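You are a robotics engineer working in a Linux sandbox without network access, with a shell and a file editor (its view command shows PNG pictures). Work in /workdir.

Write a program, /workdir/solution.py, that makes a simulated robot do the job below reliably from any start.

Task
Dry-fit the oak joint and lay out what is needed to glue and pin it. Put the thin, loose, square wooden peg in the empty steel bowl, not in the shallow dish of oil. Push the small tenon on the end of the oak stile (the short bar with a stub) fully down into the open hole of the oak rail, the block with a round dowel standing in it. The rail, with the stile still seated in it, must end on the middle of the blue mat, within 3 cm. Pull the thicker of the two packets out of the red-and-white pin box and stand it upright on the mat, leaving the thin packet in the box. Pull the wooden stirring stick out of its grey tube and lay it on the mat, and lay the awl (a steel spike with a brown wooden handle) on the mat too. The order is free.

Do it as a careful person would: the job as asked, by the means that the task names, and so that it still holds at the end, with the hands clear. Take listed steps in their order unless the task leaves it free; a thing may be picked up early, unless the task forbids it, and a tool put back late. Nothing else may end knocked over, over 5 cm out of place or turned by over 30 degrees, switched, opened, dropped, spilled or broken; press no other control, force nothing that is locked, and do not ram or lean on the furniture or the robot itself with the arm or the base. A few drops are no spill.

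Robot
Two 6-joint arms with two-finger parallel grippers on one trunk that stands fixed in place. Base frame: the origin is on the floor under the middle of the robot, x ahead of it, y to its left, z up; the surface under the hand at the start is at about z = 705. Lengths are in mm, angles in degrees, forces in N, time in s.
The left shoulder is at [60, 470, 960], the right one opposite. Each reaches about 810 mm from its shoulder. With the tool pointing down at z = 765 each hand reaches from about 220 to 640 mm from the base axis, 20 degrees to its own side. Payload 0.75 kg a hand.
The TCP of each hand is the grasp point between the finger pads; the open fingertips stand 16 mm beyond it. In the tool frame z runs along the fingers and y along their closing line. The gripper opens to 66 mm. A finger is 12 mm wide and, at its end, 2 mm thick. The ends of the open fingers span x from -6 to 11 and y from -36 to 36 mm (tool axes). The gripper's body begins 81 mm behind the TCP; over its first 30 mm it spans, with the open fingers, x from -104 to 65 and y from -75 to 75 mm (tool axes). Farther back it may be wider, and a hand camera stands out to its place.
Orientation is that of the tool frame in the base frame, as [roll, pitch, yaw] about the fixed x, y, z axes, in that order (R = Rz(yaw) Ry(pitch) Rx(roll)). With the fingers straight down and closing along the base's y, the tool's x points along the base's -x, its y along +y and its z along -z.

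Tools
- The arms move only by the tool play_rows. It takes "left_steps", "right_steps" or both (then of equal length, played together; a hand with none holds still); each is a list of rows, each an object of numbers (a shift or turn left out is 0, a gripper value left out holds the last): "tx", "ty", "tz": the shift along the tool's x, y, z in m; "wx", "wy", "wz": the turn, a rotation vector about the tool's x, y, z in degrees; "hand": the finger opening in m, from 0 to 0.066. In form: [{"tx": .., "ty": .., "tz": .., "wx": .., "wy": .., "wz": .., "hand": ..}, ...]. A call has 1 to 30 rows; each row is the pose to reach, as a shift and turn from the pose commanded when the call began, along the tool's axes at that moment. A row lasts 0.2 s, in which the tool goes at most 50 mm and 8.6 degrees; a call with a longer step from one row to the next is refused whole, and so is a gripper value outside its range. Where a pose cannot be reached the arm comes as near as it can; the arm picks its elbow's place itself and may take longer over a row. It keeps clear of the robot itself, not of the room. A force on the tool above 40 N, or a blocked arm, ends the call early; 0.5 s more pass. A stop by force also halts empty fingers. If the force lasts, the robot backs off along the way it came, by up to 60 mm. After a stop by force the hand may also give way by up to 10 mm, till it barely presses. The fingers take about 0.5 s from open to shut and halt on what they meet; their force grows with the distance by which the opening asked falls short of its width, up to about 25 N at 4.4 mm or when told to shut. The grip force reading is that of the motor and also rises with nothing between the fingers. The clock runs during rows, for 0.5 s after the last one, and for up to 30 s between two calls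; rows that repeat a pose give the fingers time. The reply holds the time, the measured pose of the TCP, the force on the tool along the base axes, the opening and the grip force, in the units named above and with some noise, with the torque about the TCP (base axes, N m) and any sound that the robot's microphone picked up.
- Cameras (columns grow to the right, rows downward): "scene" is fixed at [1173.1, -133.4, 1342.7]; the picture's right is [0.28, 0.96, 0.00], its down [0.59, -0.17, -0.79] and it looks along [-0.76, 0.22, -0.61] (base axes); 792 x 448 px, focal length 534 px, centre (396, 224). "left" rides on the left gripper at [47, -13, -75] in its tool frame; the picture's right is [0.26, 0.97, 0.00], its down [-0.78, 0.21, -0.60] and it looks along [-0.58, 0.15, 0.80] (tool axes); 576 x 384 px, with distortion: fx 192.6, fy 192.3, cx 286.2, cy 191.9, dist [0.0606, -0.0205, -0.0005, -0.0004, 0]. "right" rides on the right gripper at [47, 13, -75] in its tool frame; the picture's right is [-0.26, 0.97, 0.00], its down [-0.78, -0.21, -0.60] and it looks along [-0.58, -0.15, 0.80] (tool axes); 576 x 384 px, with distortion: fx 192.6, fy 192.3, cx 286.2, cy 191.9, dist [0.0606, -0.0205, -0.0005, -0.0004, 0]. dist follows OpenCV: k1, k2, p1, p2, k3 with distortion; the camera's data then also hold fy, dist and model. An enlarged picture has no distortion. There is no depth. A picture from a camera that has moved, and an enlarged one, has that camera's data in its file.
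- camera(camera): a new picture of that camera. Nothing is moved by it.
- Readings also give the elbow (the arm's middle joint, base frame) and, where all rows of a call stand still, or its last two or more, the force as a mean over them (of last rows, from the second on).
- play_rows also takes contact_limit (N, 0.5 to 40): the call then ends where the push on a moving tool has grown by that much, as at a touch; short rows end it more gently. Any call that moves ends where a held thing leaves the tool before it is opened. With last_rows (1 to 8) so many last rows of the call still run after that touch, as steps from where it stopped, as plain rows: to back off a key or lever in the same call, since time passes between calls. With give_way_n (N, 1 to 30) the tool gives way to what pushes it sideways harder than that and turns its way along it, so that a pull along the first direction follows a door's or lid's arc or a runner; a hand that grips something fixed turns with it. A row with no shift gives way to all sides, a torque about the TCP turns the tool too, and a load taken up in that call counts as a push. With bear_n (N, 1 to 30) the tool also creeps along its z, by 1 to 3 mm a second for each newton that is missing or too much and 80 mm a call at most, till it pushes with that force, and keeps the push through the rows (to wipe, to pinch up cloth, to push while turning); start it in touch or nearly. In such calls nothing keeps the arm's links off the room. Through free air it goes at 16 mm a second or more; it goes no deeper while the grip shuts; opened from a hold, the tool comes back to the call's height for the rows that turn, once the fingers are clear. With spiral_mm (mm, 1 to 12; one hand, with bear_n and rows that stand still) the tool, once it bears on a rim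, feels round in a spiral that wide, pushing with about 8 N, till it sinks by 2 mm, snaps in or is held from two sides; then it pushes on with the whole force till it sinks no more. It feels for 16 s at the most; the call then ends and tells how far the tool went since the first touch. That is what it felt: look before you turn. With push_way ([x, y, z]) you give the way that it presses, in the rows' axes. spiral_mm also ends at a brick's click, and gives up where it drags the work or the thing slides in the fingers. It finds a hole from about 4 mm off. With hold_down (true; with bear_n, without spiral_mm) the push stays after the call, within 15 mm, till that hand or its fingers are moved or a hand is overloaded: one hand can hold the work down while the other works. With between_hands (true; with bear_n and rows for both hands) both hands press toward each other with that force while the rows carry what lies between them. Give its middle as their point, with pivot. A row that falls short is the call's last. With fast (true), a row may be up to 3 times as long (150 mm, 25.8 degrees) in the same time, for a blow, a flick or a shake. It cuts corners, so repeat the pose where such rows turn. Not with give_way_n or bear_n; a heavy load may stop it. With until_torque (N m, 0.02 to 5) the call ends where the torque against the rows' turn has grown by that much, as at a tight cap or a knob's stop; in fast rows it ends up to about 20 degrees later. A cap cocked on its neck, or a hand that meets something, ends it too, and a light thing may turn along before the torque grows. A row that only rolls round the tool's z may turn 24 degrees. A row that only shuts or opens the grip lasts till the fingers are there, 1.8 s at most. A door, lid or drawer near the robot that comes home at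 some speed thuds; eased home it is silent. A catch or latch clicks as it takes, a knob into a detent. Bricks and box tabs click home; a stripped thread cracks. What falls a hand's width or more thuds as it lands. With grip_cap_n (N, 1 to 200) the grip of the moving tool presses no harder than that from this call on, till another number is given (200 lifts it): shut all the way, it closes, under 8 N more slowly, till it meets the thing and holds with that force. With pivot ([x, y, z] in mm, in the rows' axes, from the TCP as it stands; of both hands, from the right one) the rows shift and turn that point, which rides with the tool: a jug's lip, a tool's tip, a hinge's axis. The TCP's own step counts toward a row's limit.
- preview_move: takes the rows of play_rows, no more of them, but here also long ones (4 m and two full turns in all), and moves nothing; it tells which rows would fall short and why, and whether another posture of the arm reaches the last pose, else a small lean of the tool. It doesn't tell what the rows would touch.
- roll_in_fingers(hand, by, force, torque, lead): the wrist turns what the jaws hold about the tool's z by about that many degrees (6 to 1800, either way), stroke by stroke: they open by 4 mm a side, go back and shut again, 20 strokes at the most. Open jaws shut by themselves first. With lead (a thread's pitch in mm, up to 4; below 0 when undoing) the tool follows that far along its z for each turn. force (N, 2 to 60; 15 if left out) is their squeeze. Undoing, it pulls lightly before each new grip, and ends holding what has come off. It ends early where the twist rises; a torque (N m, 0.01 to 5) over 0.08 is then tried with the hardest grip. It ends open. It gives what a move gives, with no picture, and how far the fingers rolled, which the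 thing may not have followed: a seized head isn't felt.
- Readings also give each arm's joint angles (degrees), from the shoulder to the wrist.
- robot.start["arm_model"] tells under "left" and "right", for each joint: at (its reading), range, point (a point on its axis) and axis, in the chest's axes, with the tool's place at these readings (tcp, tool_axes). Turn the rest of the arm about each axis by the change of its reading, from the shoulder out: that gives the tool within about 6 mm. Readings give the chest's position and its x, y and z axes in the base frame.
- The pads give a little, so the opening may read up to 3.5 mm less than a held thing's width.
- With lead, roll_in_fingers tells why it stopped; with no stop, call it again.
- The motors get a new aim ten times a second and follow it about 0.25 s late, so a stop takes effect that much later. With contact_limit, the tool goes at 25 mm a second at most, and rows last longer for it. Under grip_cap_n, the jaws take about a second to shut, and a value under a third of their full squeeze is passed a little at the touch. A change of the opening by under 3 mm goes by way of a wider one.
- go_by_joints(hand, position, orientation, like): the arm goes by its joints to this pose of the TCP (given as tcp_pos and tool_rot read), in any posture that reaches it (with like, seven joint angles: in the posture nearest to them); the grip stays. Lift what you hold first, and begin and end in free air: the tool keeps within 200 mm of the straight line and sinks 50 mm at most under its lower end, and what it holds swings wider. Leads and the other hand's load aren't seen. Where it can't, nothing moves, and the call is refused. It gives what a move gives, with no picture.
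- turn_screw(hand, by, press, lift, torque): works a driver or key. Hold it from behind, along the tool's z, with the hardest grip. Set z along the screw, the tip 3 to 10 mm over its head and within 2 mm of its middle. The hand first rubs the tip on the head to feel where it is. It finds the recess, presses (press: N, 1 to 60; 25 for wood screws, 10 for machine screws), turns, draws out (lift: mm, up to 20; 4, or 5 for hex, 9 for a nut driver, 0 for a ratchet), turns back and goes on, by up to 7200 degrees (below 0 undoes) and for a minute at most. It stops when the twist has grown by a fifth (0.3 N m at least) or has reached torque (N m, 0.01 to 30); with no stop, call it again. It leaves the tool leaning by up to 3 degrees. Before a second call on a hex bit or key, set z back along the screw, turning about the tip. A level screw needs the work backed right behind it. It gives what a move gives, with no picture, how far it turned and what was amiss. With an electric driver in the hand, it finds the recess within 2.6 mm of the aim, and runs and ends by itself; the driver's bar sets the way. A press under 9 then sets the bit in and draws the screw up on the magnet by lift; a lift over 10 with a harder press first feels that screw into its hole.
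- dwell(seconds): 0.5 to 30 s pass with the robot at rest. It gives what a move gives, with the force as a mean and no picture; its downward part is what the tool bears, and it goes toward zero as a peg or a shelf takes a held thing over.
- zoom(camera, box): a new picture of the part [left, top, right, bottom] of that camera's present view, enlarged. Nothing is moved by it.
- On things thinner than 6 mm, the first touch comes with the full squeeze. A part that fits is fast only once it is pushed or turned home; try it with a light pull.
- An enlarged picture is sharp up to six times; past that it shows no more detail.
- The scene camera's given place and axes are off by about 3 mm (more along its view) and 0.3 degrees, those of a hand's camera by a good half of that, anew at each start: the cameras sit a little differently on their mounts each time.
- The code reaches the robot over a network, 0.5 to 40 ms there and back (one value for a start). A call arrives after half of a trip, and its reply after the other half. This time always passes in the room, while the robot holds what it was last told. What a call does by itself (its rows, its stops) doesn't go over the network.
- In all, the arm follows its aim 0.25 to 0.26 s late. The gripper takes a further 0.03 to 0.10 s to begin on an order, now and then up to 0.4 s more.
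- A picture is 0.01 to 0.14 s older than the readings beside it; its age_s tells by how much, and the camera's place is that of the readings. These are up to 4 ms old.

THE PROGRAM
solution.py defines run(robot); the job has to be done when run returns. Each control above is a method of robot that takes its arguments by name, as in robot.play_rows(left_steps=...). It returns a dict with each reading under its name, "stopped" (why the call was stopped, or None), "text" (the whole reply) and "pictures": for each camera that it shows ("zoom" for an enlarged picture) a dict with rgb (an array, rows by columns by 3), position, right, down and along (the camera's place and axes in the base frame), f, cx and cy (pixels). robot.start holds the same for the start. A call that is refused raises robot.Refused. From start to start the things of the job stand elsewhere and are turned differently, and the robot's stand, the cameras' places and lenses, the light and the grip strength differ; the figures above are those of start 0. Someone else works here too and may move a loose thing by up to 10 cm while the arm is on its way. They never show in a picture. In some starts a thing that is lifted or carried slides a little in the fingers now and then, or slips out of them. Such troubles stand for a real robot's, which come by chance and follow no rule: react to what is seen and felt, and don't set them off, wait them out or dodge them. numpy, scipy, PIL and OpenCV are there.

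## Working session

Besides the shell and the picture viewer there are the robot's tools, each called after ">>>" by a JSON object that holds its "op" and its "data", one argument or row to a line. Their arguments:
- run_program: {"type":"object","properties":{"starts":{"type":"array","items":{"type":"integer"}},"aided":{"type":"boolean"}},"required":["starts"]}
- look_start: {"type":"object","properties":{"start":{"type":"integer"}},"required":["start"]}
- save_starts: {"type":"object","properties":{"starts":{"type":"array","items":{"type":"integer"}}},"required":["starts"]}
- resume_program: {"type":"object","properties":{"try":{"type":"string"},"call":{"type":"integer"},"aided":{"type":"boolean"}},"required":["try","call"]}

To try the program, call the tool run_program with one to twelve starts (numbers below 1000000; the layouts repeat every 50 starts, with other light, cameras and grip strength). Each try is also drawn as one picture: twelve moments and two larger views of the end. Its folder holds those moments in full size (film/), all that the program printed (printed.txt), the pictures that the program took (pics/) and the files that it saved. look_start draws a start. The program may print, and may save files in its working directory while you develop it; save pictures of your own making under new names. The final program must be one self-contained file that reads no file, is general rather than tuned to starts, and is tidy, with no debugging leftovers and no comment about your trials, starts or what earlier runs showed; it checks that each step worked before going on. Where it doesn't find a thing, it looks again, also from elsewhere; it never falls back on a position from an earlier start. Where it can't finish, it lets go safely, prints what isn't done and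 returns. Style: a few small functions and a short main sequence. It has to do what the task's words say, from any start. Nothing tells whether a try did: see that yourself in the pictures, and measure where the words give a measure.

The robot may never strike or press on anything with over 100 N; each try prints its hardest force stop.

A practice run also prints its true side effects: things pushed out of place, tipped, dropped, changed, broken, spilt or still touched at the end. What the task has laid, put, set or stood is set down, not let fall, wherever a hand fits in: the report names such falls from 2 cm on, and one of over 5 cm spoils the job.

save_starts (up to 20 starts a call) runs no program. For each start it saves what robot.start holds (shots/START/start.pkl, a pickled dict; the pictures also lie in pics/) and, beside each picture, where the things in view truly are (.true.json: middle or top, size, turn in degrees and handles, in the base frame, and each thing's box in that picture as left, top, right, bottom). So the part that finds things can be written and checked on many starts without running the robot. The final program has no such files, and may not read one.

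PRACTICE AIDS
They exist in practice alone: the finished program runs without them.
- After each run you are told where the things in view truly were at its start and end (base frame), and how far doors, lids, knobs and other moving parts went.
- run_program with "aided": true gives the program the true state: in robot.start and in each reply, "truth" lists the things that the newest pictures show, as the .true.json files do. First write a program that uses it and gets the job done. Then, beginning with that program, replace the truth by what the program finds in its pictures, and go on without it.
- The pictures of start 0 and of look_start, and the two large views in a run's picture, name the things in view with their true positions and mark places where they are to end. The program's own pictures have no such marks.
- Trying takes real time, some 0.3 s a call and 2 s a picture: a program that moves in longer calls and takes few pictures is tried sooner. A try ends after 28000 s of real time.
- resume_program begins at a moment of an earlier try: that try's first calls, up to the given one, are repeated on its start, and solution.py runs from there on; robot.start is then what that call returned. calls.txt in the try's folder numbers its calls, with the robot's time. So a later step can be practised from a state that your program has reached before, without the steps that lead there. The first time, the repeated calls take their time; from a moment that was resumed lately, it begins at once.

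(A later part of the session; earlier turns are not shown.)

```bash
cd /workdir; wc -l src/*.py; cat src/s1_geometry.py src/s2_vision.py
```

```text
  243 src/s1_geometry.py
  204 src/s2_vision.py
  340 src/s3_world.py
  181 src/s4_motion.py
  220 src/s5_plan.py
  258 src/s6_task.py
 1446 total
"""Dry-fit the oak joint and lay out the pin packet, the stirring stick and the awl.

The things are found by matching their shapes to the camera pictures. One Kalman filter
holds their poses together with the errors of the arms and cameras, so that every look
also calibrates the robot. Grips, set-down places and paths are chosen by reach and
clearance. Lengths are in mm, angles in degrees, poses are 4 x 4 matrices in the base frame.
"""
from contextlib import suppress
from functools import lru_cache
from itertools import product

import cv2
import numpy as np
from numpy.linalg import inv, norm
from scipy.spatial import ConvexHull, cKDTree
from scipy.spatial.transform import Rotation

TABLE = 705.0
SIDES = ("left", "right")


class Setback(Exception):
    """A step did not work out; the thing has to be looked for and tried again."""


# ---------------------------------------------------------------- poses

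def shift(x=0.0, y=0.0, z=0.0):
    offset = np.stack(np.broadcast_arrays(x, y, z), -1)
    pose = np.tile(np.eye(4), offset.shape[:-1] + (1, 1))
    pose[..., :3, 3] = offset
    return pose


def turn(axis, angle):
    i, j = {"x": (1, 2), "y": (2, 0), "z": (0, 1)}[axis]
    angle = np.radians(angle)
    pose = np.tile(np.eye(4), np.shape(angle) + (1, 1))
    pose[..., i, i] = pose[..., j, j] = np.cos(angle)
    pose[..., j, i], pose[..., i, j] = np.sin(angle), -np.sin(angle)
    return pose


def twist(six):
    """The pose given by a shift and a rotation vector."""
    six = np.asarray(six, float)
    pose = shift(*np.moveaxis(six[..., :3], -1, 0))
    pose[..., :3, :3] = Rotation.from_rotvec(six[..., 3:], degrees=True).as_matrix()
    return pose


def between(a, b):
    """The shift and rotation vector, in the axes of pose a, that lead to pose b."""
    step = inv(a) @ b
    spin = Rotation.from_matrix(step[..., :3, :3]).as_rotvec(degrees=True)
    return np.concatenate([step[..., :3, 3], spin], -1)


def apply(pose, points):
    return points @ np.swapaxes(pose[..., :3, :3], -1, -2) + pose[..., None, :3, 3]


def chain(*groups):
    """All products of one pose out of each group."""
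    poses = np.eye(4)[None]
    for group in groups:
        poses = (poses[:, None] @ np.reshape(group, (1, -1, 4, 4))).reshape(-1, 4, 4)
    return poses


def span(low, high, step):
    return np.arange(low, high + step / 2, step)


def grid(xs, ys, zs=0.0):
    return shift(*np.meshgrid(xs, ys, zs)).reshape(-1, 4, 4)


def heading(pose):
    return np.degrees(np.arctan2(pose[..., 1, 0], pose[..., 0, 0]))


# ---------------------------------------------------------------- shapes

def block(length, width, height, at=(0, 0, 0)):
    signs = np.array([[x, y, z] for x in (-1, 1) for y in (-1, 1) for z in (-1, 1)])
    return signs * [length, width, height] / 2 + at


def lathe(profile, axis="z", at=(0, 0, 0), sides=24):
    """The corners of a round body; the profile lists (place on the axis, radius)."""
    angles = np.arange(sides) * 2 * np.pi / sides
    points = np.array([[r * np.cos(a), r * np.sin(a), h] for h, r in profile for a in angles])
    return (points if axis == "z" else points[:, [2, 0, 1]]) + at


class Shape:
    """A union of convex parts, with points along its edges and on its skin."""

    def __init__(self, *parts, spacing=4.0, open_top=False):
        self.open_top, self.corners, self.planes = open_top, np.vstack(parts), []
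        self.centre = (self.corners.min(0) + self.corners.max(0)) / 2
        self.radius = norm(self.corners - self.centre, axis=1).max()
        edges, skin, rng = [], [], np.random.default_rng(0)
        for points in parts:
            hull = ConvexHull(points)
            self.planes.append(np.unique(hull.equations.round(4), axis=0))
            for i, (face, normal) in enumerate(zip(points[hull.simplices], hull.equations[:, :3])):
                area = norm(np.cross(face[1] - face[0], face[2] - face[0])) / 2
                if not (open_top and abs(normal[2]) > 0.99 and face[0, 2] > 0):
                    skin.append(rng.dirichlet([1, 1, 1], int(area / spacing ** 2 + rng.random())) @ face)
                for k, j in enumerate(hull.neighbors[i]):
                    (a, b), other = np.delete(face, k, 0), hull.equations[j, :3]
                    count = round(norm(b - a) / spacing)
                    if j > i and normal @ other < 0.9999:
                        edges += [np.r_[a + (b - a) * (n + 0.5) / count, (b - a) / norm(b - a), normal, other]
                                  for n in range(count)]
        self.edge, self.along, *self.normals = np.split(np.array(edges), 4, axis=1)
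        self.skin = rng.permutation(np.vstack(skin))
        self.points = np.vstack([self.corners, self.edge, self.skin])

    def outline(self, eyes):
        """For each eye (in the shape's axes), which edge points lie on a contour or a sharp edge."""
        one, two = (eyes @ n.T > (self.edge * n).sum(1) for n in self.normals)
        return (one != two) | (one & ((self.normals[0] * self.normals[1]).sum(1) < 0.5))

    def hit(self, eye, rays):
        """How many ray lengths from the eye each ray meets the shape, or infinity."""
        found = np.full(len(rays), np.inf)
        aside = norm(np.cross(self.centre - eye, rays), axis=1) / norm(rays, axis=1)
        near = np.flatnonzero(aside < self.radius)
        for planes in self.planes:
            rate = rays[near] @ planes[:, :3].T
            reach = -(planes[:, :3] @ eye + planes[:, 3] + 0.2) / np.where(rate == 0, 1e-9, rate)
            entries = np.where(rate < 0, reach, -np.inf)
            first, last = entries.max(1), np.where(rate < 0, np.inf, reach).min(1)
            meets = (first > 0) & (first < last)
            if self.open_top:
                first = np.where(planes[entries.argmax(1), 2] > 0.99, last, first)
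            found[near] = np.minimum(found[near], np.where(meets, first, np.inf))
        return found

    def distance(self, points):
        """The least distance of the points from the shape, negative inside, at most 30."""
        box = (points > self.corners.min(0) - 30) & (points < self.corners.max(0) + 30)
        points = points[box.all(1)]
        return min((points @ p[:, :3].T + p[:, 3]).max(1).min(initial=30) for p in self.planes)


SHAPES = {
    "mat": Shape(block(320, 200, 4), spacing=10),
    "rail": Shape(block(150, 60, 40), block(12, 12, 0.02, (-40, 0, 20)),
                  lathe([(20, 5), (66, 5)], at=(40, 0, 0), sides=10), spacing=3),
    "stile": Shape(block(90, 40, 30, (-12.5, 0, 0)), block(25, 10, 10, (45, 0, 0)), spacing=3),
    "bowl": Shape(lathe([(-23, 25), (-13, 43), (0, 52.5), (23, 60)], sides=36), spacing=5, open_top=True),
    "box": Shape(block(130, 85, 75), block(124, 79, 0.02, (0, 0, 37.5)), open_top=True),
    "packet": Shape(block(90, 44, 86)),
    "thin packet": Shape(block(70, 20, 108)),
    "tube": Shape(lathe([(-55, 24), (55, 24)]), lathe([(54.98, 21), (55, 21)]), open_top=True),
    "stick": Shape(block(200, 16, 6)),
    "awl": Shape(lathe([(-65, 7.4), (-53, 18.8), (-25.5, 16.8), (0, 7.5)], "x"),
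                 lathe([(0, 7.5), (10, 7.5)], "x"), lathe([(10, 2.5), (65, 2.5)], "x", sides=8), spacing=3),
    "peg": Shape(block(60, 10, 10), spacing=2),
}
BEAM, BEAM_POSE = Shape(block(120, 1200, 40), spacing=12), shift(110, 0, 813)
LINK = Shape(block(340, 70, 70, (150, 0, 0)), spacing=50)
FINGER_EDGE = np.array([[14.1, 51.1, -15], [9.1, 32.8, 15.8], [-0.9, 32.6, 15.8], [-11.6, 35.4, -15]])
MORTISE = shift(-40, 0, 20)
TENON_LENGTH, TENON_TIP = 25.0, 57.5
SEATS = chain(MORTISE, turn("z", span(0, 270, 90)), shift(z=TENON_TIP - TENON_LENGTH), turn("y", 90))


@lru_cache(maxsize=None)
def hand_shape(gap, stroke=0):
    """The gripper in the tool's axes, with the fingers that far apart and the room they sweep in a stroke."""
    sections = [(17, -3, 11, 2), (-45, -26, 28, 28), (-68, -24, 24, 28)]
    fingers = [np.array([[x, side * (gap / 2 + y), z] for z, left, right, thick in sections
                         for x in (left, right) for y in (-stroke / 2, thick)]) for side in (-1, 1)]
    return Shape(*fingers, block(66, 150, 36, (0, 0, -84)), block(44, 44, 26, (50, 0, -77)),
                 block(76, 46, 50, (-68, 0, -104)), block(70, 70, 130, (0, 0, -165)), spacing=50)


def resting(name):
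    """The ways in which a thing can lie, as poses over the point of the surface beneath it."""
    rolls = {"peg": span(0, 270, 90), "stile": span(0, 270, 90), "stick": span(0, 180, 180),
             "awl": np.array([0, -15, 15, -30, 30, -45, 45, -60, 60])}.get(name, np.zeros(1))
    poses = turn("y", 4 if name == "awl" else 0) @ turn("x", rolls)
    return shift(z=-apply(poses, SHAPES[name].corners)[..., 2].min(1)) @ poses


# ---------------------------------------------------------------- arm kinematics

UPPER_ARM, FOREARM, HAND_LENGTH, ELBOW_OFFSET = 305.9, 300.0, 199.7, 11.31
JOINT_LOW = np.array([-170, -95, 24, -168, 10, -168])
JOINT_HIGH = np.array([170, 68.5, 170, 168, 120, 168])
JOINT_STOP = np.array([174, 69.9, 177, 174, 125, 174])


def shoulder(side):
    return np.array([60, 470 if side == "left" else -470, 960])


def links(side, joints):
    """The poses of the upper arm, the forearm and the tool."""
    q, sign = np.moveaxis(joints, -1, 0), -1 if side == "left" else 1
    upper = shift(*shoulder(side)) @ turn("z", sign * q[0]) @ turn("y", q[1] + ELBOW_OFFSET - 90)
    fore = upper @ shift(UPPER_ARM) @ turn("y", q[2] - ELBOW_OFFSET)
    wrist = fore @ shift(FOREARM) @ turn("x", sign * q[3]) @ turn("y", q[4]) @ turn("x", sign * q[5])
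    return upper, fore, wrist @ shift(HAND_LENGTH) @ turn("y", 90)


def forward(side, joints):
    return links(side, joints)[2]


def backward(side, poses):
    """The joint angles, elbow up and wrist bent forward, that give the tool poses."""
    sign = -1 if side == "left" else 1
    x, y, z = np.moveaxis(poses[..., :3, 3] - HAND_LENGTH * poses[..., :3, 2] - shoulder(side), -1, 0)
    far, swing = np.sqrt(x * x + y * y + z * z), np.degrees(np.arctan2(y, x))

    def corner(a, b, opposite):
        return np.degrees(np.arccos(np.clip((a * a + b * b - opposite ** 2) / (2 * a * b), -1, 1)))

    bend = 180 - corner(UPPER_ARM, FOREARM, far)
    dip = np.degrees(np.arctan2(-z, np.hypot(x, y))) - corner(UPPER_ARM, far, FOREARM)
    m = turn("y", -dip - bend) @ turn("z", -swing) @ poses @ turn("y", -90)
    wrist = np.degrees([np.arctan2(m[..., 1, 0], -m[..., 2, 0]), np.arccos(np.clip(m[..., 0, 0], -1, 1)),
                        np.arctan2(m[..., 0, 1], m[..., 0, 2])])
    return np.stack([sign * swing, dip + 90 - ELBOW_OFFSET, bend + ELBOW_OFFSET,
                     sign * wrist[0], wrist[1], sign * wrist[2]], -1)


def leeway(joints):
    """The degrees left to the nearest joint limit, negative beyond it."""
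    return np.minimum(joints - JOINT_LOW, JOINT_HIGH - joints).min(-1)


def tool_pose(point, yaw=0.0, lean=0.0):
    """Fingers down, their tips swung out by lean toward the direction yaw."""
    return shift(*point) @ turn("z", yaw) @ turn("y", 180 - lean)


# ---------------------------------------------------------------- pictures

# Colours as ranges of (lightness, red against blue, magenta against green), in logarithms
# and relative to the bench top, which takes out the light and the camera's colour cast.
BENCH = [(-0.35, -0.07, -0.04), (0.25, 0.09, 0.04)]
BLUE = [(-1.2, -0.85, -0.05), (-0.1, -0.35, 0.15)]
OAK = [(-1.3, 0.2, -0.17), (0.2, 0.65, -0.02)]
PALE = [(-0.7, -0.04, -0.16), (0.4, 0.3, -0.04)]
STEEL = [(-1.2, -0.42, 0.01), (0.6, -0.15, 0.13)]
GREY = [(-1.2, -0.26, -0.03), (-0.12, 0.03, 0.07)]
BROWN = [(-1.5, -0.06, 0.0), (-0.25, 0.24, 0.1)]
WHITE = [(-0.5, -0.35, 0.01), (0.6, -0.1, 0.13)]
RED = [(-1.4, -0.1, 0.14), (0.3, 1.6, 1.3)]
COLOURS = {"mat": [BLUE], "rail": [OAK], "stile": [OAK], "bowl": [STEEL, GREY], "box": [GREY, WHITE, RED],
           "packet": [GREY, WHITE, RED], "thin packet": [GREY, WHITE, RED], "tube": [GREY],
           "stick": [PALE], "awl": [BROWN], "peg": [PALE], "bench": [BENCH]}


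class View:
    """One picture without distortion, and the pose of its camera."""

    def __init__(self, camera, picture, benches):
        self.camera, self.masks, rgb = camera, {}, picture["rgb"]
        self.focal = np.array([picture["f"], picture.get("fy", picture["f"])])
        self.middle = np.array([picture["cx"], picture["cy"]]) - 0.5
        self.size = np.array(rgb.shape[1::-1])
        self.valid = np.ones(rgb.shape[:2], np.uint8)
        if "dist" in picture:
            lens = np.vstack([np.c_[np.diag(self.focal), self.middle], [0, 0, 1]]), np.array(picture["dist"], float)
            rgb, self.valid = cv2.undistort(rgb, *lens), cv2.undistort(self.valid, *lens)
        self.valid = cv2.erode(self.valid, np.ones((9, 9)), borderValue=0) > 0
        self.given = shift(*picture["position"])
        axes = np.c_[picture["right"], picture["down"], picture["along"]]
        self.given[:3, :3] = Rotation.from_matrix(axes).as_matrix()
        self.pose, self.bodies = self.given, []
        smooth = cv2.GaussianBlur(rgb.astype(np.float32), (0, 0), 0.8)
        self.lab = cv2.cvtColor(smooth / 255, cv2.COLOR_RGB2Lab) * np.float32([1, 1.5, 1.5])
        self.tone = np.log(smooth + 8) @ np.float32([[1 / 3, 1, 1], [1 / 3, 0, -2], [1 / 3, -1, 1]])
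        if camera not in benches:
            benches[camera] = self.bench_tone()
        self.tone -= benches[camera]

    def bench_tone(self):
        pixels, inside = self.pixels(grid(span(280, 720, 12), span(-400, 450, 12), TABLE)[:, :3, 3])
        tones = self.tone[pixels][inside]
        return np.median(tones[tones[:, 0] > np.percentile(tones[:, 0], 50)], axis=0)

    def project(self, points):
        """The picture coordinates and the depth of points of the room."""
        local = (points - self.pose[:3, 3]) @ self.pose[:3, :3]
        depth = np.maximum(local[..., 2], 1)
        return local[..., :2] / depth[..., None] * self.focal + self.middle, depth

    def index(self, spots):
        spots = np.clip(spots + 0.5, 0, self.size - 1).astype(int)
        return spots[..., 1], spots[..., 0]

    def sample(self, spots):
        return cv2.remap(self.lab, np.float32(spots), None, cv2.INTER_LINEAR, borderMode=cv2.BORDER_REPLICATE)

    def pixels(self, points, cover=None):
        """Where the points fall, and whether they are in the picture and not behind the cover."""
        spots, depth = self.project(points)
        rows, columns = self.index(spots)
        seen = self.valid[rows, columns]
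        if cover is not None:
            seen &= depth < cover[rows // 3, columns // 3] + 3
        return (rows, columns), seen

    def first_hit(self, bodies, rays):
        """How far along the rays from the camera the first of the (shape, pose) bodies lies."""
        return np.min([shape.hit(apply(inv(pose), self.pose[None, :3, 3])[0], rays @ pose[:3, :3])
                       for shape, pose in bodies], axis=0)

    def cover(self, bodies):
        """A coarse depth picture of the bodies and the robot."""
        spots = np.stack(np.meshgrid(*(np.arange(1, n + 2, 3) for n in self.size)), -1)
        rays = np.c_[(spots.reshape(-1, 2) - self.middle) / self.focal, np.ones(spots[..., 0].size)]
        depths = self.first_hit(bodies + self.bodies, rays @ self.pose[:3, :3].T)
        return cv2.erode(np.minimum(depths, 1e4).reshape(spots.shape[:2]), np.ones((3, 3)))

    def colour(self, name):
        """For each pixel, how well it suits the thing's colours, from 0 to 1."""
        if name not in self.masks:
            off = [(np.maximum(low - self.tone, self.tone - high) / [0.15, 0.05, 0.025]).max(-1)
                   for low, high in np.float32(COLOURS[name])]
            self.masks[name] = np.clip(1 - np.min(off, axis=0), 0, 1)
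        return self.masks[name]

    def across(self, points, along):
        """The picture coordinates of edge points, the unit vectors across the edge, and the depth."""
        spots, depth = self.project(points)
        tangent = self.project(points + along)[0] - spots
        return spots, tangent[:, ::-1] * [1, -1] / (norm(tangent, axis=1, keepdims=True) + 1e-9), depth

    def colour_evidence(self, name, poses, cover, count=40):
        """Per pose: the share of the skin that shows the right colour, and the share in sight."""
        pixels, seen = self.pixels(apply(poses, SHAPES[name].skin[:count]), cover)
        return np.array([(self.colour(name)[pixels] * seen).mean(1), seen.mean(1)])

    def edge_evidence(self, name, poses, cover, slack):
        """Per pose: the share of the outline with an edge within slack, and the share in sight."""
        shape, eyes = SHAPES[name], apply(inv(poses), self.pose[None, :3, 3])[:, 0]
        every = 1 if slack < 3 else 3
        which, point = np.nonzero(shape.outline(eyes)[:, ::every])
        point, axes = point * every, poses[which, :3, :3]
        points = np.einsum("nij,nj->ni", axes, shape.edge[point]) + poses[which, :3, 3]
        spots, across, depth = self.across(points, np.einsum("nij,nj->ni", axes, shape.along[point]))
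        reach = across * np.maximum(slack * self.focal[0] / depth, 1.3)[:, None]
        step_across, step_along = (norm(self.lab[self.index(spots + r)] - self.lab[self.index(spots - r)], axis=1)
                                   for r in (reach, reach[:, ::-1] * [1, -1]))
        seen = self.pixels(points, cover)[1]
        strength = np.tanh(np.maximum(step_across - step_along, 0) / 8) * seen
        sums = [np.bincount(which, w, len(poses)) for w in (strength, seen, None)]
        return np.array(sums[:2]) / np.maximum(sums[2], 1)

    def edge_offsets(self, name, pose, bodies, reach):
        """For the visible outline: pixels to the nearest edge, their slope by the pose, and a weight."""
        shape, eye = SHAPES[name], self.pose[:3, 3]
        keep = shape.outline(apply(inv(pose), eye[None]))[0]
        points, along = apply(pose, shape.edge[keep]), shape.along[keep] @ pose[:3, :3].T
        keep = self.pixels(points)[1] & (self.first_hit(bodies + self.bodies, points - eye) > 0.995)
        if keep.sum() < 5:
            return np.zeros(0), np.zeros((0, 6)), np.zeros(0)
        points = points[keep]
        spots, across, depth = self.across(points, along[keep])
        steps = span(-reach - 1.5, reach + 1.5, 0.5)
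        lines = spots[:, None] + across[:, None] * steps[:, None]
        colours = sum(self.sample(lines + k * across[:, None, ::-1] * [1, -1]) for k in (-1.5, 0, 1.5)) / 3
        change = norm(colours[:, 4:] - colours[:, :-4], axis=2)
        before, here, after, steps = change[:, :-2], change[:, 1:-1], change[:, 2:], steps[3:-3]
        merit = (here >= after) * (here > before) * np.tanh(here / 12) * np.exp(-(steps / reach) ** 2)
        best = np.arange(len(points)), merit.argmax(1)
        offsets = steps[best[1]] + (before - after)[best] / np.minimum(before + after - 2 * here, -1e-6)[best] / 4
        slope = np.stack([((self.project(points + 0.01 * axis)[0] - spots) * across).sum(1) * 100
                          for axis in pose[:3, :3].T], 1)
        slope = np.c_[slope, np.radians(np.cross(apply(inv(pose), points), slope))]
        return offsets, slope, np.tanh(here[best] / 8) ** 2 * (merit[best] > 0)


def support(name, poses, views, covers, slack):
    """How well the views bear out each pose of a thing, from 0 to 1, and how much they show."""
    colour = sum(v.colour_evidence(name, poses, c) for v, c in zip(views, covers))
    edges = sum(v.edge_evidence(name, poses, c, slack) for v, c in zip(views, covers))
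    return np.sqrt(colour[0] / (colour[1] + 0.03)) * edges[0] / (edges[1] + 0.1), edges[1]


def climb(merit, start, spread, rounds=((1, 4), (0.6, 2.5), (0.3, 1.5), (0.12, 1)), count=150, freedoms=6):
    """Random search round a pose, ever closer, for the best merit(poses, slack)."""
    rng = np.random.default_rng(0)
    for scale, slack in rounds:
        poses = np.concatenate([start[None], spread(start, rng.normal(size=(count, freedoms)) * scale)])
        merits = merit(poses, slack)
        start = poses[merits.argmax()]
    return merits.max(), start


def mount_error(view, mount):
    """How far a hand camera sits from its given place, told by the outline of the open fingers."""
    corners = apply(inv(mount), np.vstack([FINGER_EDGE, FINGER_EDGE * [1, -1, 1]])).reshape(2, -1, 3)
    sides = np.diff(corners, axis=1)
    points = (corners[:, :-1] + np.linspace(0.15, 0.85, 10)[:, None, None, None] * sides).reshape(-1, 3)
    view.pose = np.eye(4)
    across = view.across(points, np.tile(sides.reshape(-1, 3), (10, 1)) / 20)[1]

    def merit(offsets, slack):
        spots = view.project(points - offsets[:, None])[0]
        one, two = (view.sample(spots + side * slack * across)[..., 0] for side in (-1, 1))
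        return np.tanh(abs(one - two) / 30).mean(1)

    return climb(merit, np.zeros(3), lambda offset, noise: offset + 2 * noise, count=500, freedoms=3)[1]


def scatter(error, axes=np.eye(4)):
    """A spread for climb that shifts and turns a pose about its middle, where its error allows."""
    def spread(pose, noise):
        centre = axes.copy()
        centre[:3, 3] = pose[:3, 3]
        return centre @ twist(noise * error * (np.array(error) > 0.5)) @ inv(centre) @ pose
    return spread


def best_pose(name, poses, views, covers, spread):
    """The pose near one of the given ones that the views support best, with its support."""
    def merit(candidates, slack):
        score, shown = support(name, candidates, views, covers, slack)
        return score * np.minimum(shown / 0.4, 1)

    def tint(candidates):
        right, seen = sum(view.colour_evidence(name, candidates, cover, 16) for view, cover in zip(views, covers))
        return np.minimum(right / (seen + 0.02), 0.75) * (seen > 0.15)

    def best_first(candidates, rate, count):
        rates = np.concatenate([rate(part) for part in np.array_split(candidates, len(candidates) // 3000 + 1)])
        return candidates[np.argsort(-rates, kind="stable")[:count]]

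    poses = best_first(np.random.default_rng(0).permutation(poses), tint, 12000)
    poses, results = best_first(poses, lambda part: merit(part, 4), 2000), []
    while len(poses) and len(results) < 6:
        results.append(climb(merit, poses[0], spread))
        poses = poses[norm(between(poses[0], poses) * [1, 1, 1, 0.5, 0.5, 0.5], axis=1) > 12]
    return max(results, key=lambda result: result[0])
```

```bash
cd /workdir; cat src/s3_world.py src/s4_motion.py
```

```text
# ---------------------------------------------------------------- what is known

# Standard deviations of the errors that the filter estimates.
SCENE_ERROR = [2.5, 2.5, 4, 0.25, 0.25, 0.25]
JOINT_ERROR = [0.9, 0.8, 1.2, 2.5, 2.0, 2.8]
SAG_ERROR = [0.4, 0.4, 0.4]
MOUNT_ERROR = [0.2, 0.2, 0.5, 0.12, 0.12, 0.12]
PLAY_ERROR = np.array([0.9, 0.9, 0.9, 0.25, 0.25, 0.25])
ON_SURFACE = [3, 3, 0.3, 0.2, 0.2, 3]
LEANING = [2.5, 2.5, 1.5, 2.5, 2.5, 6]
AGAINST_RIM = [0.6, 0.6, 0.3, 1.5, 1.5, 1.5]
IN_MORTISE = [0.6, 0.6, 1.5, 1, 1, 4]
IN_FINGERS = [3, 0.5, 3, 1, 4, 1]
SURE, FOUND, STILL_THERE, GONE, WELL_SHOWN = 0.62, 0.5, 0.36, 0.24, 0.3
BENCH_POINTS = grid(span(200, 700, 8), span(-420, 300, 8), TABLE)[:, :3, 3]
MOST_ZOOM = {"scene": 6, "left": 2, "right": 2}
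CAMERA_SEATS = {"left": (47.15, -12.47, -75.4), "right": (47.15, 12.47, -75.4)}


class World:
    """The poses of the things and the errors of the arms and cameras, with their covariance."""

    def __init__(self, robot):
        self.robot, self.benches, self.things, self.mounts, self.offsets = robot, {}, {}, {}, {}
        self.tool, self.joints, self.gap = {}, {}, {}
        arm = np.r_[JOINT_ERROR, SAG_ERROR, MOUNT_ERROR, PLAY_ERROR]
        errors = {"scene": SCENE_ERROR, "left": arm, "right": arm, **dict.fromkeys(SHAPES, ON_SURFACE)}
        ends = np.cumsum([len(e) for e in errors.values()])
        self.slots = {name: np.arange(end - len(e), end) for (name, e), end in zip(errors.items(), ends)}
        self.state, self.covariance = np.zeros(ends[-1]), np.diag(np.concatenate(list(errors.values())) ** 2)
        self.bare = np.zeros(len(BENCH_POINTS), bool)
        self.read(robot.start)
        self.first = {camera: View(camera, picture, self.benches) for camera, picture in robot.start["pictures"].items()}
        for side in SIDES:
            self.mounts[side] = inv(self.tool[side]) @ self.first[side].given
            self.mounts[side][:3, 3] = CAMERA_SEATS[side]
            self.offsets[side] = self.tool[side] @ self.mounts[side] @ inv(self.first[side].given)
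            self.state[self.slots[side][9:12]] = mount_error(self.first[side], self.mounts[side])

    def read(self, reply):
        """Take over the arms' readings from a reply."""
        for side in SIDES:
            tool = shift(*reply[side + "_tcp_pos"])
            tool[:3, :3] = Rotation.from_euler("xyz", reply[side + "_tool_rot"], degrees=True).as_matrix()
            self.gap[side] = reply[side + "_finger_gap"]
            self.note_tool(side, tool)

    def note_tool(self, side, tool):
        """Take over a reading of the tool's pose; what is known of the hand's play fades as it moves."""
        keep = np.exp(-norm(between(self.tool.get(side, tool), tool) * [1, 1, 1, 4, 4, 4]) / 150)
        self.tool[side], self.joints[side] = tool, backward(side, tool)
        slot = self.slots[side][15:]
        self.state[slot] *= keep
        self.covariance[slot] *= keep
        self.covariance[:, slot] *= keep
        self.covariance[slot, slot] += PLAY_ERROR ** 2 * (1 - keep ** 2)

    def joint_error(self, side, joints, state):
        """By how much the joints stand beyond their readings: an offset each, and the sag."""
        error = state[..., self.slots[side]]
        dips = np.radians(np.cumsum(joints[..., [1, 2, 4]], -1) - [80, 90, 90])
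        return error[..., :6] + (error[..., 6:9] * np.cos(dips)) @ np.eye(6)[[1, 2, 4]]

    def hand_at(self, side, joints, state=None):
        """The true pose of a hand whose joints read so."""
        state = self.state if state is None else state
        return forward(side, joints + self.joint_error(side, joints, state)) @ twist(state[..., self.slots[side][15:]])

    def readings_for(self, side, poses):
        """What the joints have to read for the hand to be truly at the poses."""
        joints = backward(side, poses @ inv(twist(self.state[self.slots[side][15:]])))
        return joints - self.joint_error(side, joints, self.state)

    def pose(self, name, state=None):
        """The pose of a hand or a thing, for one state of the filter or many."""
        state = self.state if state is None else state
        if name in SIDES:
            return self.hand_at(name, self.joints[name], state)
        carrier, pose, _ = self.things[name]
        centre = shift(*pose[:3, 3])
        pose = centre @ twist(state[..., self.slots[name]]) @ inv(centre) @ pose
        return pose if carrier is None else self.pose(carrier, state) @ pose

    def camera_pose(self, view, state):
        error = state[..., self.slots[view.camera]]
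        if view.camera == "scene":
            return view.given @ twist(error)
        return self.pose(view.camera, state) @ self.mounts[view.camera] @ twist(error[..., 9:15])

    def carrier(self, name):
        """The hand or the other thing that a thing rides with, if any."""
        return self.things[name][0] if name in self.things else None

    def holder(self, name):
        """The hand that carries a thing, or the thing beneath it, if any."""
        carrier = self.carrier(name)
        return self.holder(carrier) if carrier in SHAPES else carrier

    def held(self, side):
        return next((name for name in self.things if self.carrier(name) == side), None)

    def missing(self):
        return [name for name in SHAPES if name not in self.things]

    def put(self, name, pose, error=ON_SURFACE, carrier=None):
        """Believe a thing to be at the pose, riding with a hand or another thing if one is given."""
        slot = self.slots[name]
        self.things[name] = carrier, pose if carrier is None else inv(self.pose(carrier)) @ pose, error
        self.state[slot] = self.covariance[slot] = self.covariance[:, slot] = 0
        self.covariance[slot, slot] = np.square(error)

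    def forget(self, name):
        self.things.pop(name, None)
        for rider in [other for other in self.things if self.carrier(other) == name]:
            self.forget(rider)

    def bodies(self, *without):
        return [(SHAPES[name], self.pose(name)) for name in self.things if name not in without]

    def arm_bodies(self, side):
        upper, fore, _ = links(side, self.joints[side])
        return [(LINK, upper), (LINK, fore), (hand_shape(round(self.gap[side])), self.pose(side))]

    def surroundings(self, *names):
        """The corners of a box round the things, with some room to spare."""
        points = np.vstack([apply(self.pose(name), SHAPES[name].corners) for name in names])
        return block(*np.ptp(points, axis=0) + 30, (points.min(0) + points.max(0)) / 2)

    def height(self, points):
        """The height of the bench or the mat under the points."""
        if "mat" not in self.things:
            return np.full(points.shape[:-1], TABLE)
        return TABLE + 4.0 * (abs(apply(inv(self.pose("mat")), points)[..., :2]) < [160, 100]).all(-1)

    # -------- learning from pictures

    def look(self, *shots):
        """Take pictures in quick succession, as the arms creep, and learn from them.

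        Each shot is a camera and the points round which its picture is enlarged, or None.
        """
        boxes = [(camera, None if points is None else self.zoom_box(camera, points)) for camera, points in shots]
        replies = [self.robot.zoom(camera=camera, box=box) if box else self.robot.camera(camera=camera)
                   for camera, box in boxes]
        views = [View(camera, *reply["pictures"].values(), self.benches) for (camera, _), reply in zip(shots, replies)]
        for view in views:
            if view.camera in SIDES:
                self.note_tool(view.camera, self.offsets[view.camera] @ view.given @ inv(self.mounts[view.camera]))
        for view in views:
            self.learn(view)
        return views

    def zoom_box(self, camera, points):
        """The part of a camera's view round the points; None if they aren't in it."""
        view = self.first[camera]
        view.pose = self.camera_pose(view, self.state)
        spots = view.project(points)[0]
        low, high = np.clip(spots.min(0), 0, view.size), np.clip(spots.max(0), 0, view.size)
        half = view.size / 2 * np.clip(((high - low) / view.size).max(), 1 / MOST_ZOOM[camera], 1)
        middle = np.clip((low + high) / 2, half, view.size - half)
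        return [int(v) for v in np.r_[middle - half, middle + half]] if (high > low).all() else None

    def aim(self, view):
        view.pose = self.camera_pose(view, self.state)
        view.bodies = self.arm_bodies("left") + self.arm_bodies("right") + [(BEAM, BEAM_POSE)]

    def learn(self, view):
        """Correct the filter by the things that a new picture shows in their places."""
        prior = self.state.copy()
        self.aim(view)
        self.align(view)
        view.support = {name: self.check(name, [view]) for name in self.things}
        self.refine([view], [name for name in self.things if view.support[name][0] > STILL_THERE], prior)
        pixels, seen = view.pixels(BENCH_POINTS, view.cover(self.bodies()))
        self.bare |= seen & (view.colour("bench")[pixels] > 0.7)

    def check(self, name, views):
        """How well the views bear out a thing's pose, and how much of it they show."""
        pose, breadth = self.pose(name), np.median(np.ptp(SHAPES[name].corners, axis=0))
        views = [view for view in views if breadth * view.focal[0] > 9 * norm((pose - view.pose)[:3, 3])]
        if not views:
            return 0, 0
        score, shown = support(name, pose[None], views, [view.cover(self.bodies(name)) for view in views], 2.5)
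        return score[0] * (shown[0] + 0.1) / max(shown[0], 0.1), shown[0]

    def align(self, view):
        """Bring a hand camera's pose near enough for the outlines to be fitted."""
        slot, names = self.slots[view.camera], [name for name in self.things if self.holder(name) is None]
        root = np.linalg.cholesky(self.covariance[np.ix_(slot, slot)])

        def spread(state, noise):
            states = np.tile(state, (len(noise), 1))
            states[:, slot] += noise @ root.T
            return states

        def merit(states, slack):
            moves = view.pose @ inv(self.camera_pose(view, states))
            total = np.zeros(len(states))
            for name in names:
                score, shown = support(name, moves @ self.pose(name), [view], [cover], slack)
                total += score * shown * SHAPES[name].radius
            return total

        scatter = spread(self.state, np.random.default_rng(0).normal(size=(50, len(slot))))
        doubt = norm(between(view.pose, self.camera_pose(view, scatter))[:, 3:], axis=1).mean()
        if names and view.camera in SIDES and doubt > 0.7:
            cover, rounds = view.cover([]), ((1.2, 12), (0.6, 7), (0.35, 4), (0.2, 3), (0.1, 2))
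            self.state = climb(merit, self.state, spread, rounds, 400, len(slot))[1]
            self.aim(view)

    def refine(self, views, names, prior):
        """Fit the outlines of the things to the views: an iterated, outlier-proof filter step."""
        if not names or not views:
            self.state = prior
            return
        unit = np.eye(len(self.state))
        for name in names:
            carrier, _, error = self.things[name]
            self.covariance[self.slots[name], self.slots[name]] += np.square(error) * (0.05 if carrier in SIDES else 0.005)
        for reach in (9, 6, 4, 3, 2, 2):
            parts, probes = [], self.state + np.vstack([0 * self.state, 0.01 * unit])
            for view in views:
                self.aim(view)
                camera, bodies = inv(self.camera_pose(view, probes)), self.bodies()
                for name in names:
                    offsets, slope, weight = view.edge_offsets(name, self.pose(name), bodies, reach)
                    seen = camera @ self.pose(name, probes)
                    parts.append((offsets, slope @ between(seen[0], seen[1:]).T * 100, weight))
            offsets, slope, weight = (np.concatenate(p) for p in zip(*parts))
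            step = 0 * self.state
            for scale in reach / np.arange(1, 5):
                weighted = slope.T * weight / (1 + ((offsets - slope @ step) / scale) ** 2) / 5
                system = unit + self.covariance @ weighted @ slope
                step = np.linalg.solve(system, self.covariance @ weighted @ offsets + prior - self.state)
            self.state = self.state + step
        covariance = np.linalg.solve(system, self.covariance)
        self.covariance = (covariance + covariance.T) / 2
        for view in views:
            self.aim(view)

    # -------- finding things

    def lying(self, name, views):
        """The poses in which a thing may lie on a free part of the bench, where its colour shows."""
        rest = resting(name)[:2 if name == "stile" else 1]
        spots = grid(span(190, 820, 6), span(-450, 480, 6), TABLE)
        spots[:, 2, 3] = self.height(spots[:, :3, 3])
        middles = spots[:, :3, 3] + [0, 0, rest[0, 2, 3]]
        fits, seen = sum(np.array([view.colour(name)[pixels] * seen, seen])
                         for view in views for pixels, seen in [view.pixels(middles)])
        fits /= seen + 0.01
        for shape, pose in self.bodies("mat", name) if name != "mat" else []:
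            fits *= (abs(apply(inv(pose), middles) - shape.centre) > np.ptp(shape.corners, axis=0) / 2).any(1)
        full_turn = {"bowl": 0, "tube": 0, "rail": 350, "stile": 350, "awl": 350}.get(name, 175)
        yaws = turn("z", span(0, full_turn, 5 if name in ("mat", "stick") else 10))
        return chain(spots[np.argsort(-fits)[:np.clip((fits > 0.25).sum(), 1, 4000)]], yaws, rest)

    def nested(self, name):
        """The poses in which a thing may sit on or in another one, their error, and that other thing."""
        def within(length, width, height, yaws):
            return chain(grid(span(-length, length, 3), span(-width, width, 3), height), turn("z", yaws))

        nests = []
        if name == "peg":
            nests = [(within(72, 27, 25, span(0, 170, 10)), ON_SURFACE, "rail"),
                     (within(15, 15, -11, span(0, 170, 10)), LEANING, "bowl")]
        elif name in ("packet", "thin packet"):
            length, width, height = SHAPES[name].corners.max(0)
            nests = [(within(62 - length, 39.5 - width, height - 33.5, span(-10, 10, 5)), ON_SURFACE, "box")]
        elif name == "stile":
            nests = [(chain(shift(z=span(0, 21, 3)), SEATS), IN_MORTISE, "rail")]
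        elif name == "stick":
            leans = span(3, 15, 1)
            leaning = shift(16, 0, 55) @ turn("y", leans) @ shift(z=100 - 106 / np.cos(np.radians(leans)))
            nests = [(chain(turn("z", span(0, 357, 3)), leaning, turn("y", 90)), AGAINST_RIM, "tube")]
        return [(self.pose(carrier) @ poses, error, carrier) for poses, error, carrier in nests if carrier in self.things]

    def find(self, name, views, enough=FOUND):
        """Search the views for a thing; tell whether it was found."""
        covers = [view.cover(self.bodies("mat", name)) for view in views]
        finds = [(*best_pose(name, poses, views, covers, scatter(error)), error, carrier)
                 for poses, error, carrier in self.nested(name)]
        if max([find[0] for find in finds], default=0) < SURE:
            taken = [np.where(cover < 1e4, 0, cover) for cover in covers]
            score, pose = best_pose(name, self.lying(name, views), views, taken, scatter(ON_SURFACE))
            finds.append((score - 0.05 * bool(finds), pose, ON_SURFACE, None))
        score, *whereabouts = max(finds, key=lambda find: find[0])
        if score > enough:
            self.put(name, *whereabouts)
            self.refine([view for view in views if view.camera == "scene" or view is views[-1]], [name], self.state)
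        return score > enough

    def track(self, name, views):
        """Follow a thing that has slid a little, on its surface or in the fingers."""
        covers = [view.cover(self.bodies(name)) for view in views]
        pose, (carrier, _, error), corners = self.pose(name), self.things[name], SHAPES[name].corners
        before, in_sight = support(name, pose[None], views, covers, 1.5)

        def slid(poses):
            return norm(apply(poses - pose, corners), axis=-1).max(-1)

        def merit(poses, slack):
            score, shown = support(name, poses, views, covers, slack)
            return score * np.minimum(1.1 * shown / (in_sight + 1e-9), 1) - 0.004 * slid(poses)

        spread = scatter(error, self.pose(carrier) if carrier else np.eye(4))
        score, moved = climb(merit, pose, spread, ((4, 7), (2, 5), (1, 3.5), (0.5, 2), (0.2, 1.5)), 300)
        if slid(moved) > 2.5 and score > max(before[0] + 0.08, STILL_THERE):
            self.put(name, moved, error, carrier)
            self.refine(views, [name], self.state)

    def check_ends(self, views):
        """The rail's outline is much the same end for end: turn it round if the other end has the dark hole."""
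        if "rail" not in self.things or self.holder("rail") or self.carrier("stile") == "rail":
            return
        turned, lighter = self.pose("rail") @ turn("z", [0, 180]), []
        spots = apply(turned @ MORTISE, grid((-3, 0, 3), (-3, 0, 3))[:, :3, 3])
        for view in (view for view in views if self.check("rail", [view])[0] > STILL_THERE):
            pixels, seen = view.pixels(spots, view.cover(self.bodies("rail")))
            if seen.all():
                lighter.append(view.tone[pixels][..., 0].mean(1) @ [1, -1])
        if lighter and np.mean(lighter) > 0.15:
            riders = [(name, self.pose(name)) for name in self.things if self.carrier(name) == "rail"]
            self.put("rail", turned[1])
            for name, pose in riders:
                self.put(name, pose, carrier="rail")

    def review(self, views, names=()):
        """Check the named things closely and the others in passing; search anew for those in doubt."""
        self.check_ends(views)
        for name in (name for name in SHAPES if name in self.things):
            score, shown = self.check(name, views)
            if shown > WELL_SHOWN and score < SURE if name in names else shown > 0.5 and score < STILL_THERE:
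                self.track(name, views)
                score = self.check(name, views)[0]
                if score < STILL_THERE and not self.holder(name) and not self.find(name, views):
                    if score < GONE or name in names:
                        self.forget(name)


# ---------------------------------------------------------------- moving an arm

ROW_KEYS = ("tx", "ty", "tz", "wx", "wy", "wz")
WIDE_OPEN, APPROACH = 66, 55
CRUISING_HEIGHT = TABLE + 150


def opening(width):
    return int(min(width + 16, WIDE_OPEN))


def leads(joints):
    """The joints stick, the more the farther the arm reaches: by how much an aim has to lead each, down and up."""
    upper, fore = np.sin(np.radians(np.cumsum(joints[1:3]) + [ELBOW_OFFSET, 0]))
    return np.array([[-0.17, -0.8 - 2.1 * upper - 0.65 * fore, -0.85, -0.12, -0.33, -0.12],
                     [0.17, 0.9 - 0.7 * upper - 0.8 * fore, 0.2, 0.12, 0.18, 0.12]])


class Arm:
    """Moves one arm along joint paths, making up for the friction in its joints."""

    def __init__(self, world, side):
        self.world, self.side, self.aim, self.width = world, side, None, 0
        self.home = tool_pose((300, 470 if side == "left" else -470, 1040))

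    @property
    def joints(self):
        return self.world.joints[self.side]

    @property
    def pose(self):
        return self.world.pose(self.side)

    def reset_aim(self):
        """Command the present pose outright, so that the next rows start from a known aim."""
        tool = self.world.tool[self.side]
        angles = Rotation.from_matrix(tool[:3, :3]).as_euler("xyz", degrees=True)
        self.aim = self.joints
        self.world.read(self.world.robot.go_by_joints(
            hand=self.side, position=tool[:3, 3].tolist(), orientation=angles.tolist()))

    def play(self, aims, gap=None, **options):
        """Command the joint angles, a row for each."""
        for first in range(0, len(aims), 20):
            batch = np.clip(aims[first:first + 20], -JOINT_STOP, JOINT_STOP)
            steps = between(forward(self.side, self.aim), forward(self.side, batch)) / [1000, 1000, 1000, 1, 1, 1]
            rows = [dict(zip(ROW_KEYS, step), **({} if gap is None else {"hand": gap / 1000})) for step in steps.tolist()]
            reply = self.world.robot.play_rows(**{self.side + "_steps": rows}, **options)
            self.world.read(reply)
            self.aim = batch[-1]
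            if reply["stopped"] or "out of reach" in reply["text"]:
                self.reset_aim()
            if reply["stopped"]:
                raise Setback(f"the {self.side} arm was stopped: {reply['stopped']}")

    def subdivide(self, path, pace):
        """Fill in a joint path, so that the tool goes at most pace mm and 6 degrees in a step."""
        dense = []
        for a, b in zip(path, path[1:]):
            poses = forward(self.side, np.linspace(a, b, 9))
            steps = between(poses[:-1], poses[1:]) * 8
            count = max(norm(steps[:, :3], axis=1).max() / pace, norm(steps[:, 3:], axis=1).max() / 6, abs(b - a).max() / 8)
            dense += list(np.linspace(a, b, int(count) + 2)[1:])
        return dense

    def follow(self, path, pace, gap=None):
        """Move the joints through the path, with each aim leading its joint by the friction."""
        here, lead, aims = self.joints, self.aim - self.joints, [self.aim]
        for joints in self.subdivide([here, *path], pace):
            (low, high), fading = leads(joints), np.exp(-abs(joints - here) / 10)
            low, high = low + np.minimum(lead - low, 0) * fading, high + np.maximum(lead - high, 0) * fading
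            here, lead = joints, np.clip(lead + [3, 8, 3, 3, 3, 3] * (joints - here), low, high)
            aims.append(joints + lead)
        self.play(self.subdivide(aims, 45), gap)

    def slide(self, pose, pace=10, gap=None):
        """Move the hand in a straight line."""
        step = between(self.pose, pose)
        shares = np.linspace(0, 1, int(norm(step) / pace) + 2)[1:, None]
        self.follow(self.world.readings_for(self.side, self.pose @ twist(shares * step)), 2 * pace, gap)

    def settle(self, pose, tolerance=1.2, rounds=4, gap=None):
        """Correct the aim until the readings put the hand at the pose."""
        for _ in range(rounds):
            if norm(between(self.pose, pose)) > tolerance:
                self.follow([self.world.readings_for(self.side, pose)], 10, gap)

    def slopes(self, point):
        """How far a point that rides with the hand moves for a degree of waist, shoulder and elbow."""
        moved = self.world.hand_at(self.side, self.joints + 0.01 * np.eye(6)[:3]) @ inv(self.pose)
        return (apply(moved, point[None])[:, 0] - point).T * 100

    def nudge(self, degrees, rows=1):
        """Change the aims of waist, shoulder and elbow alone, so that the wrist stays stuck where it is."""
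        self.play(np.linspace(self.aim, self.aim + np.r_[degrees, 0, 0, 0], rows + 1)[1:])

    def press(self, force):
        """Bear straight down."""
        self.play([self.aim] * 10, bear_n=force, push_way=(-self.world.tool[self.side][2, :3]).tolist())
        self.reset_aim()

    def fingers(self, gap):
        self.play([self.aim] * 3, gap)
        return self.world.gap[self.side]

    def let_go(self, width):
        """Open the fingers and draw back."""
        self.fingers(opening(width))
        self.slide(self.pose @ shift(z=-APPROACH))
        self.fingers(WIDE_OPEN)

    def back_off(self):
        """Get clear of the things after a setback: upward with a load, else along the fingers."""
        self.has_lost()
        if self.pose[2, 3] < CRUISING_HEIGHT:
            self.slide(shift(z=40) @ self.pose if self.world.held(self.side) else self.pose @ shift(z=-40))

    def has_lost(self):
        """Tell whether the held thing has left the fingers, and forget its place if so."""
        name = self.world.held(self.side)
        if name and self.world.gap[self.side] < self.width - min(self.width / 2, 7):
            self.world.forget(name)
            return True
        return False

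    def travel(self, pose, gap=None):
        """Take the hand to the pose, over the top of what stands on the bench."""
        goal, room = self.world.readings_for(self.side, pose), Room(self.world, self.side)
        if leeway(goal) < -5:
            raise Setback(f"the {self.side} arm doesn't reach its goal")
        best = max(self.routes(goal, room), key=lambda route: room.along(self.subdivide(route, 25)))
        if room.along(self.subdivide(best, 25)) < -3:
            raise Setback(f"the {self.side} arm has no free way")
        self.follow(best[1:], 30, gap)

    def routes(self, goal, room):
        """Joint paths from here to the goal, the more direct ones first."""
        start, end = forward(self.side, self.joints), forward(self.side, goal)
        if norm(between(start, end) * [1, 1, 1, 2, 2, 2]) < 100:
            yield [self.joints, goal]
        for height, inward in product(CRUISING_HEIGHT + span(0, 140, 70), (0, 0.5, -0.5)):
            tops = []
            for pose in (start, end):
                rise, toward = max(height - room.lowest(pose), 0), (shoulder(self.side) - pose[:3, 3])[:2]
                tops.append(backward(self.side, shift(*toward / norm(toward) * inward * rise, rise) @ pose))
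            if leeway(np.array(tops)).min() > min(0, leeway(self.joints), leeway(goal)) - 1:
                yield [self.joints, *tops, goal]
        yield [self.joints, goal]

    def park(self):
        if norm(between(self.pose, self.home)) > 60:
            self.travel(self.home)
            self.reset_aim()


class Room:
    """What one hand, and the thing in it, has to keep clear of."""

    def __init__(self, world, side):
        self.world, self.side = world, side
        carried = [name for name in world.things if world.holder(name) == side]
        self.load = [(hand_shape(round(world.gap[side])), np.eye(4))]
        self.load += [(SHAPES[name], inv(world.pose(side)) @ world.pose(name)) for name in carried]
        others = world.bodies("mat", *carried) + world.arm_bodies(SIDES[side == "left"]) + [(BEAM, BEAM_POSE)]
        self.points = np.vstack([apply(pose, shape.points[::2]) for shape, pose in others])

    def lowest(self, hand):
        return min(apply(hand @ pose, shape.corners)[:, 2].min() for shape, pose in self.load)

    def clearance(self, joints):
        hand = self.world.hand_at(self.side, joints)
        bodies = [(shape, hand @ pose) for shape, pose in self.load] + [(LINK, links(self.side, joints)[1])]
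        return min(self.lowest(hand) - TABLE, *(shape.distance(apply(inv(pose), self.points)) for shape, pose in bodies))

    def along(self, path):
        """The least clearance on a path, up to an ample 25 mm; less is needed near its ends."""
        ends = np.minimum(np.arange(len(path)) + 1, np.arange(len(path))[::-1])
        rooms = np.array([self.clearance(joints) for joints in path])
        return np.minimum(rooms + np.maximum(20 - 5 * ends, 0) * (rooms > 0), 25).min()
```

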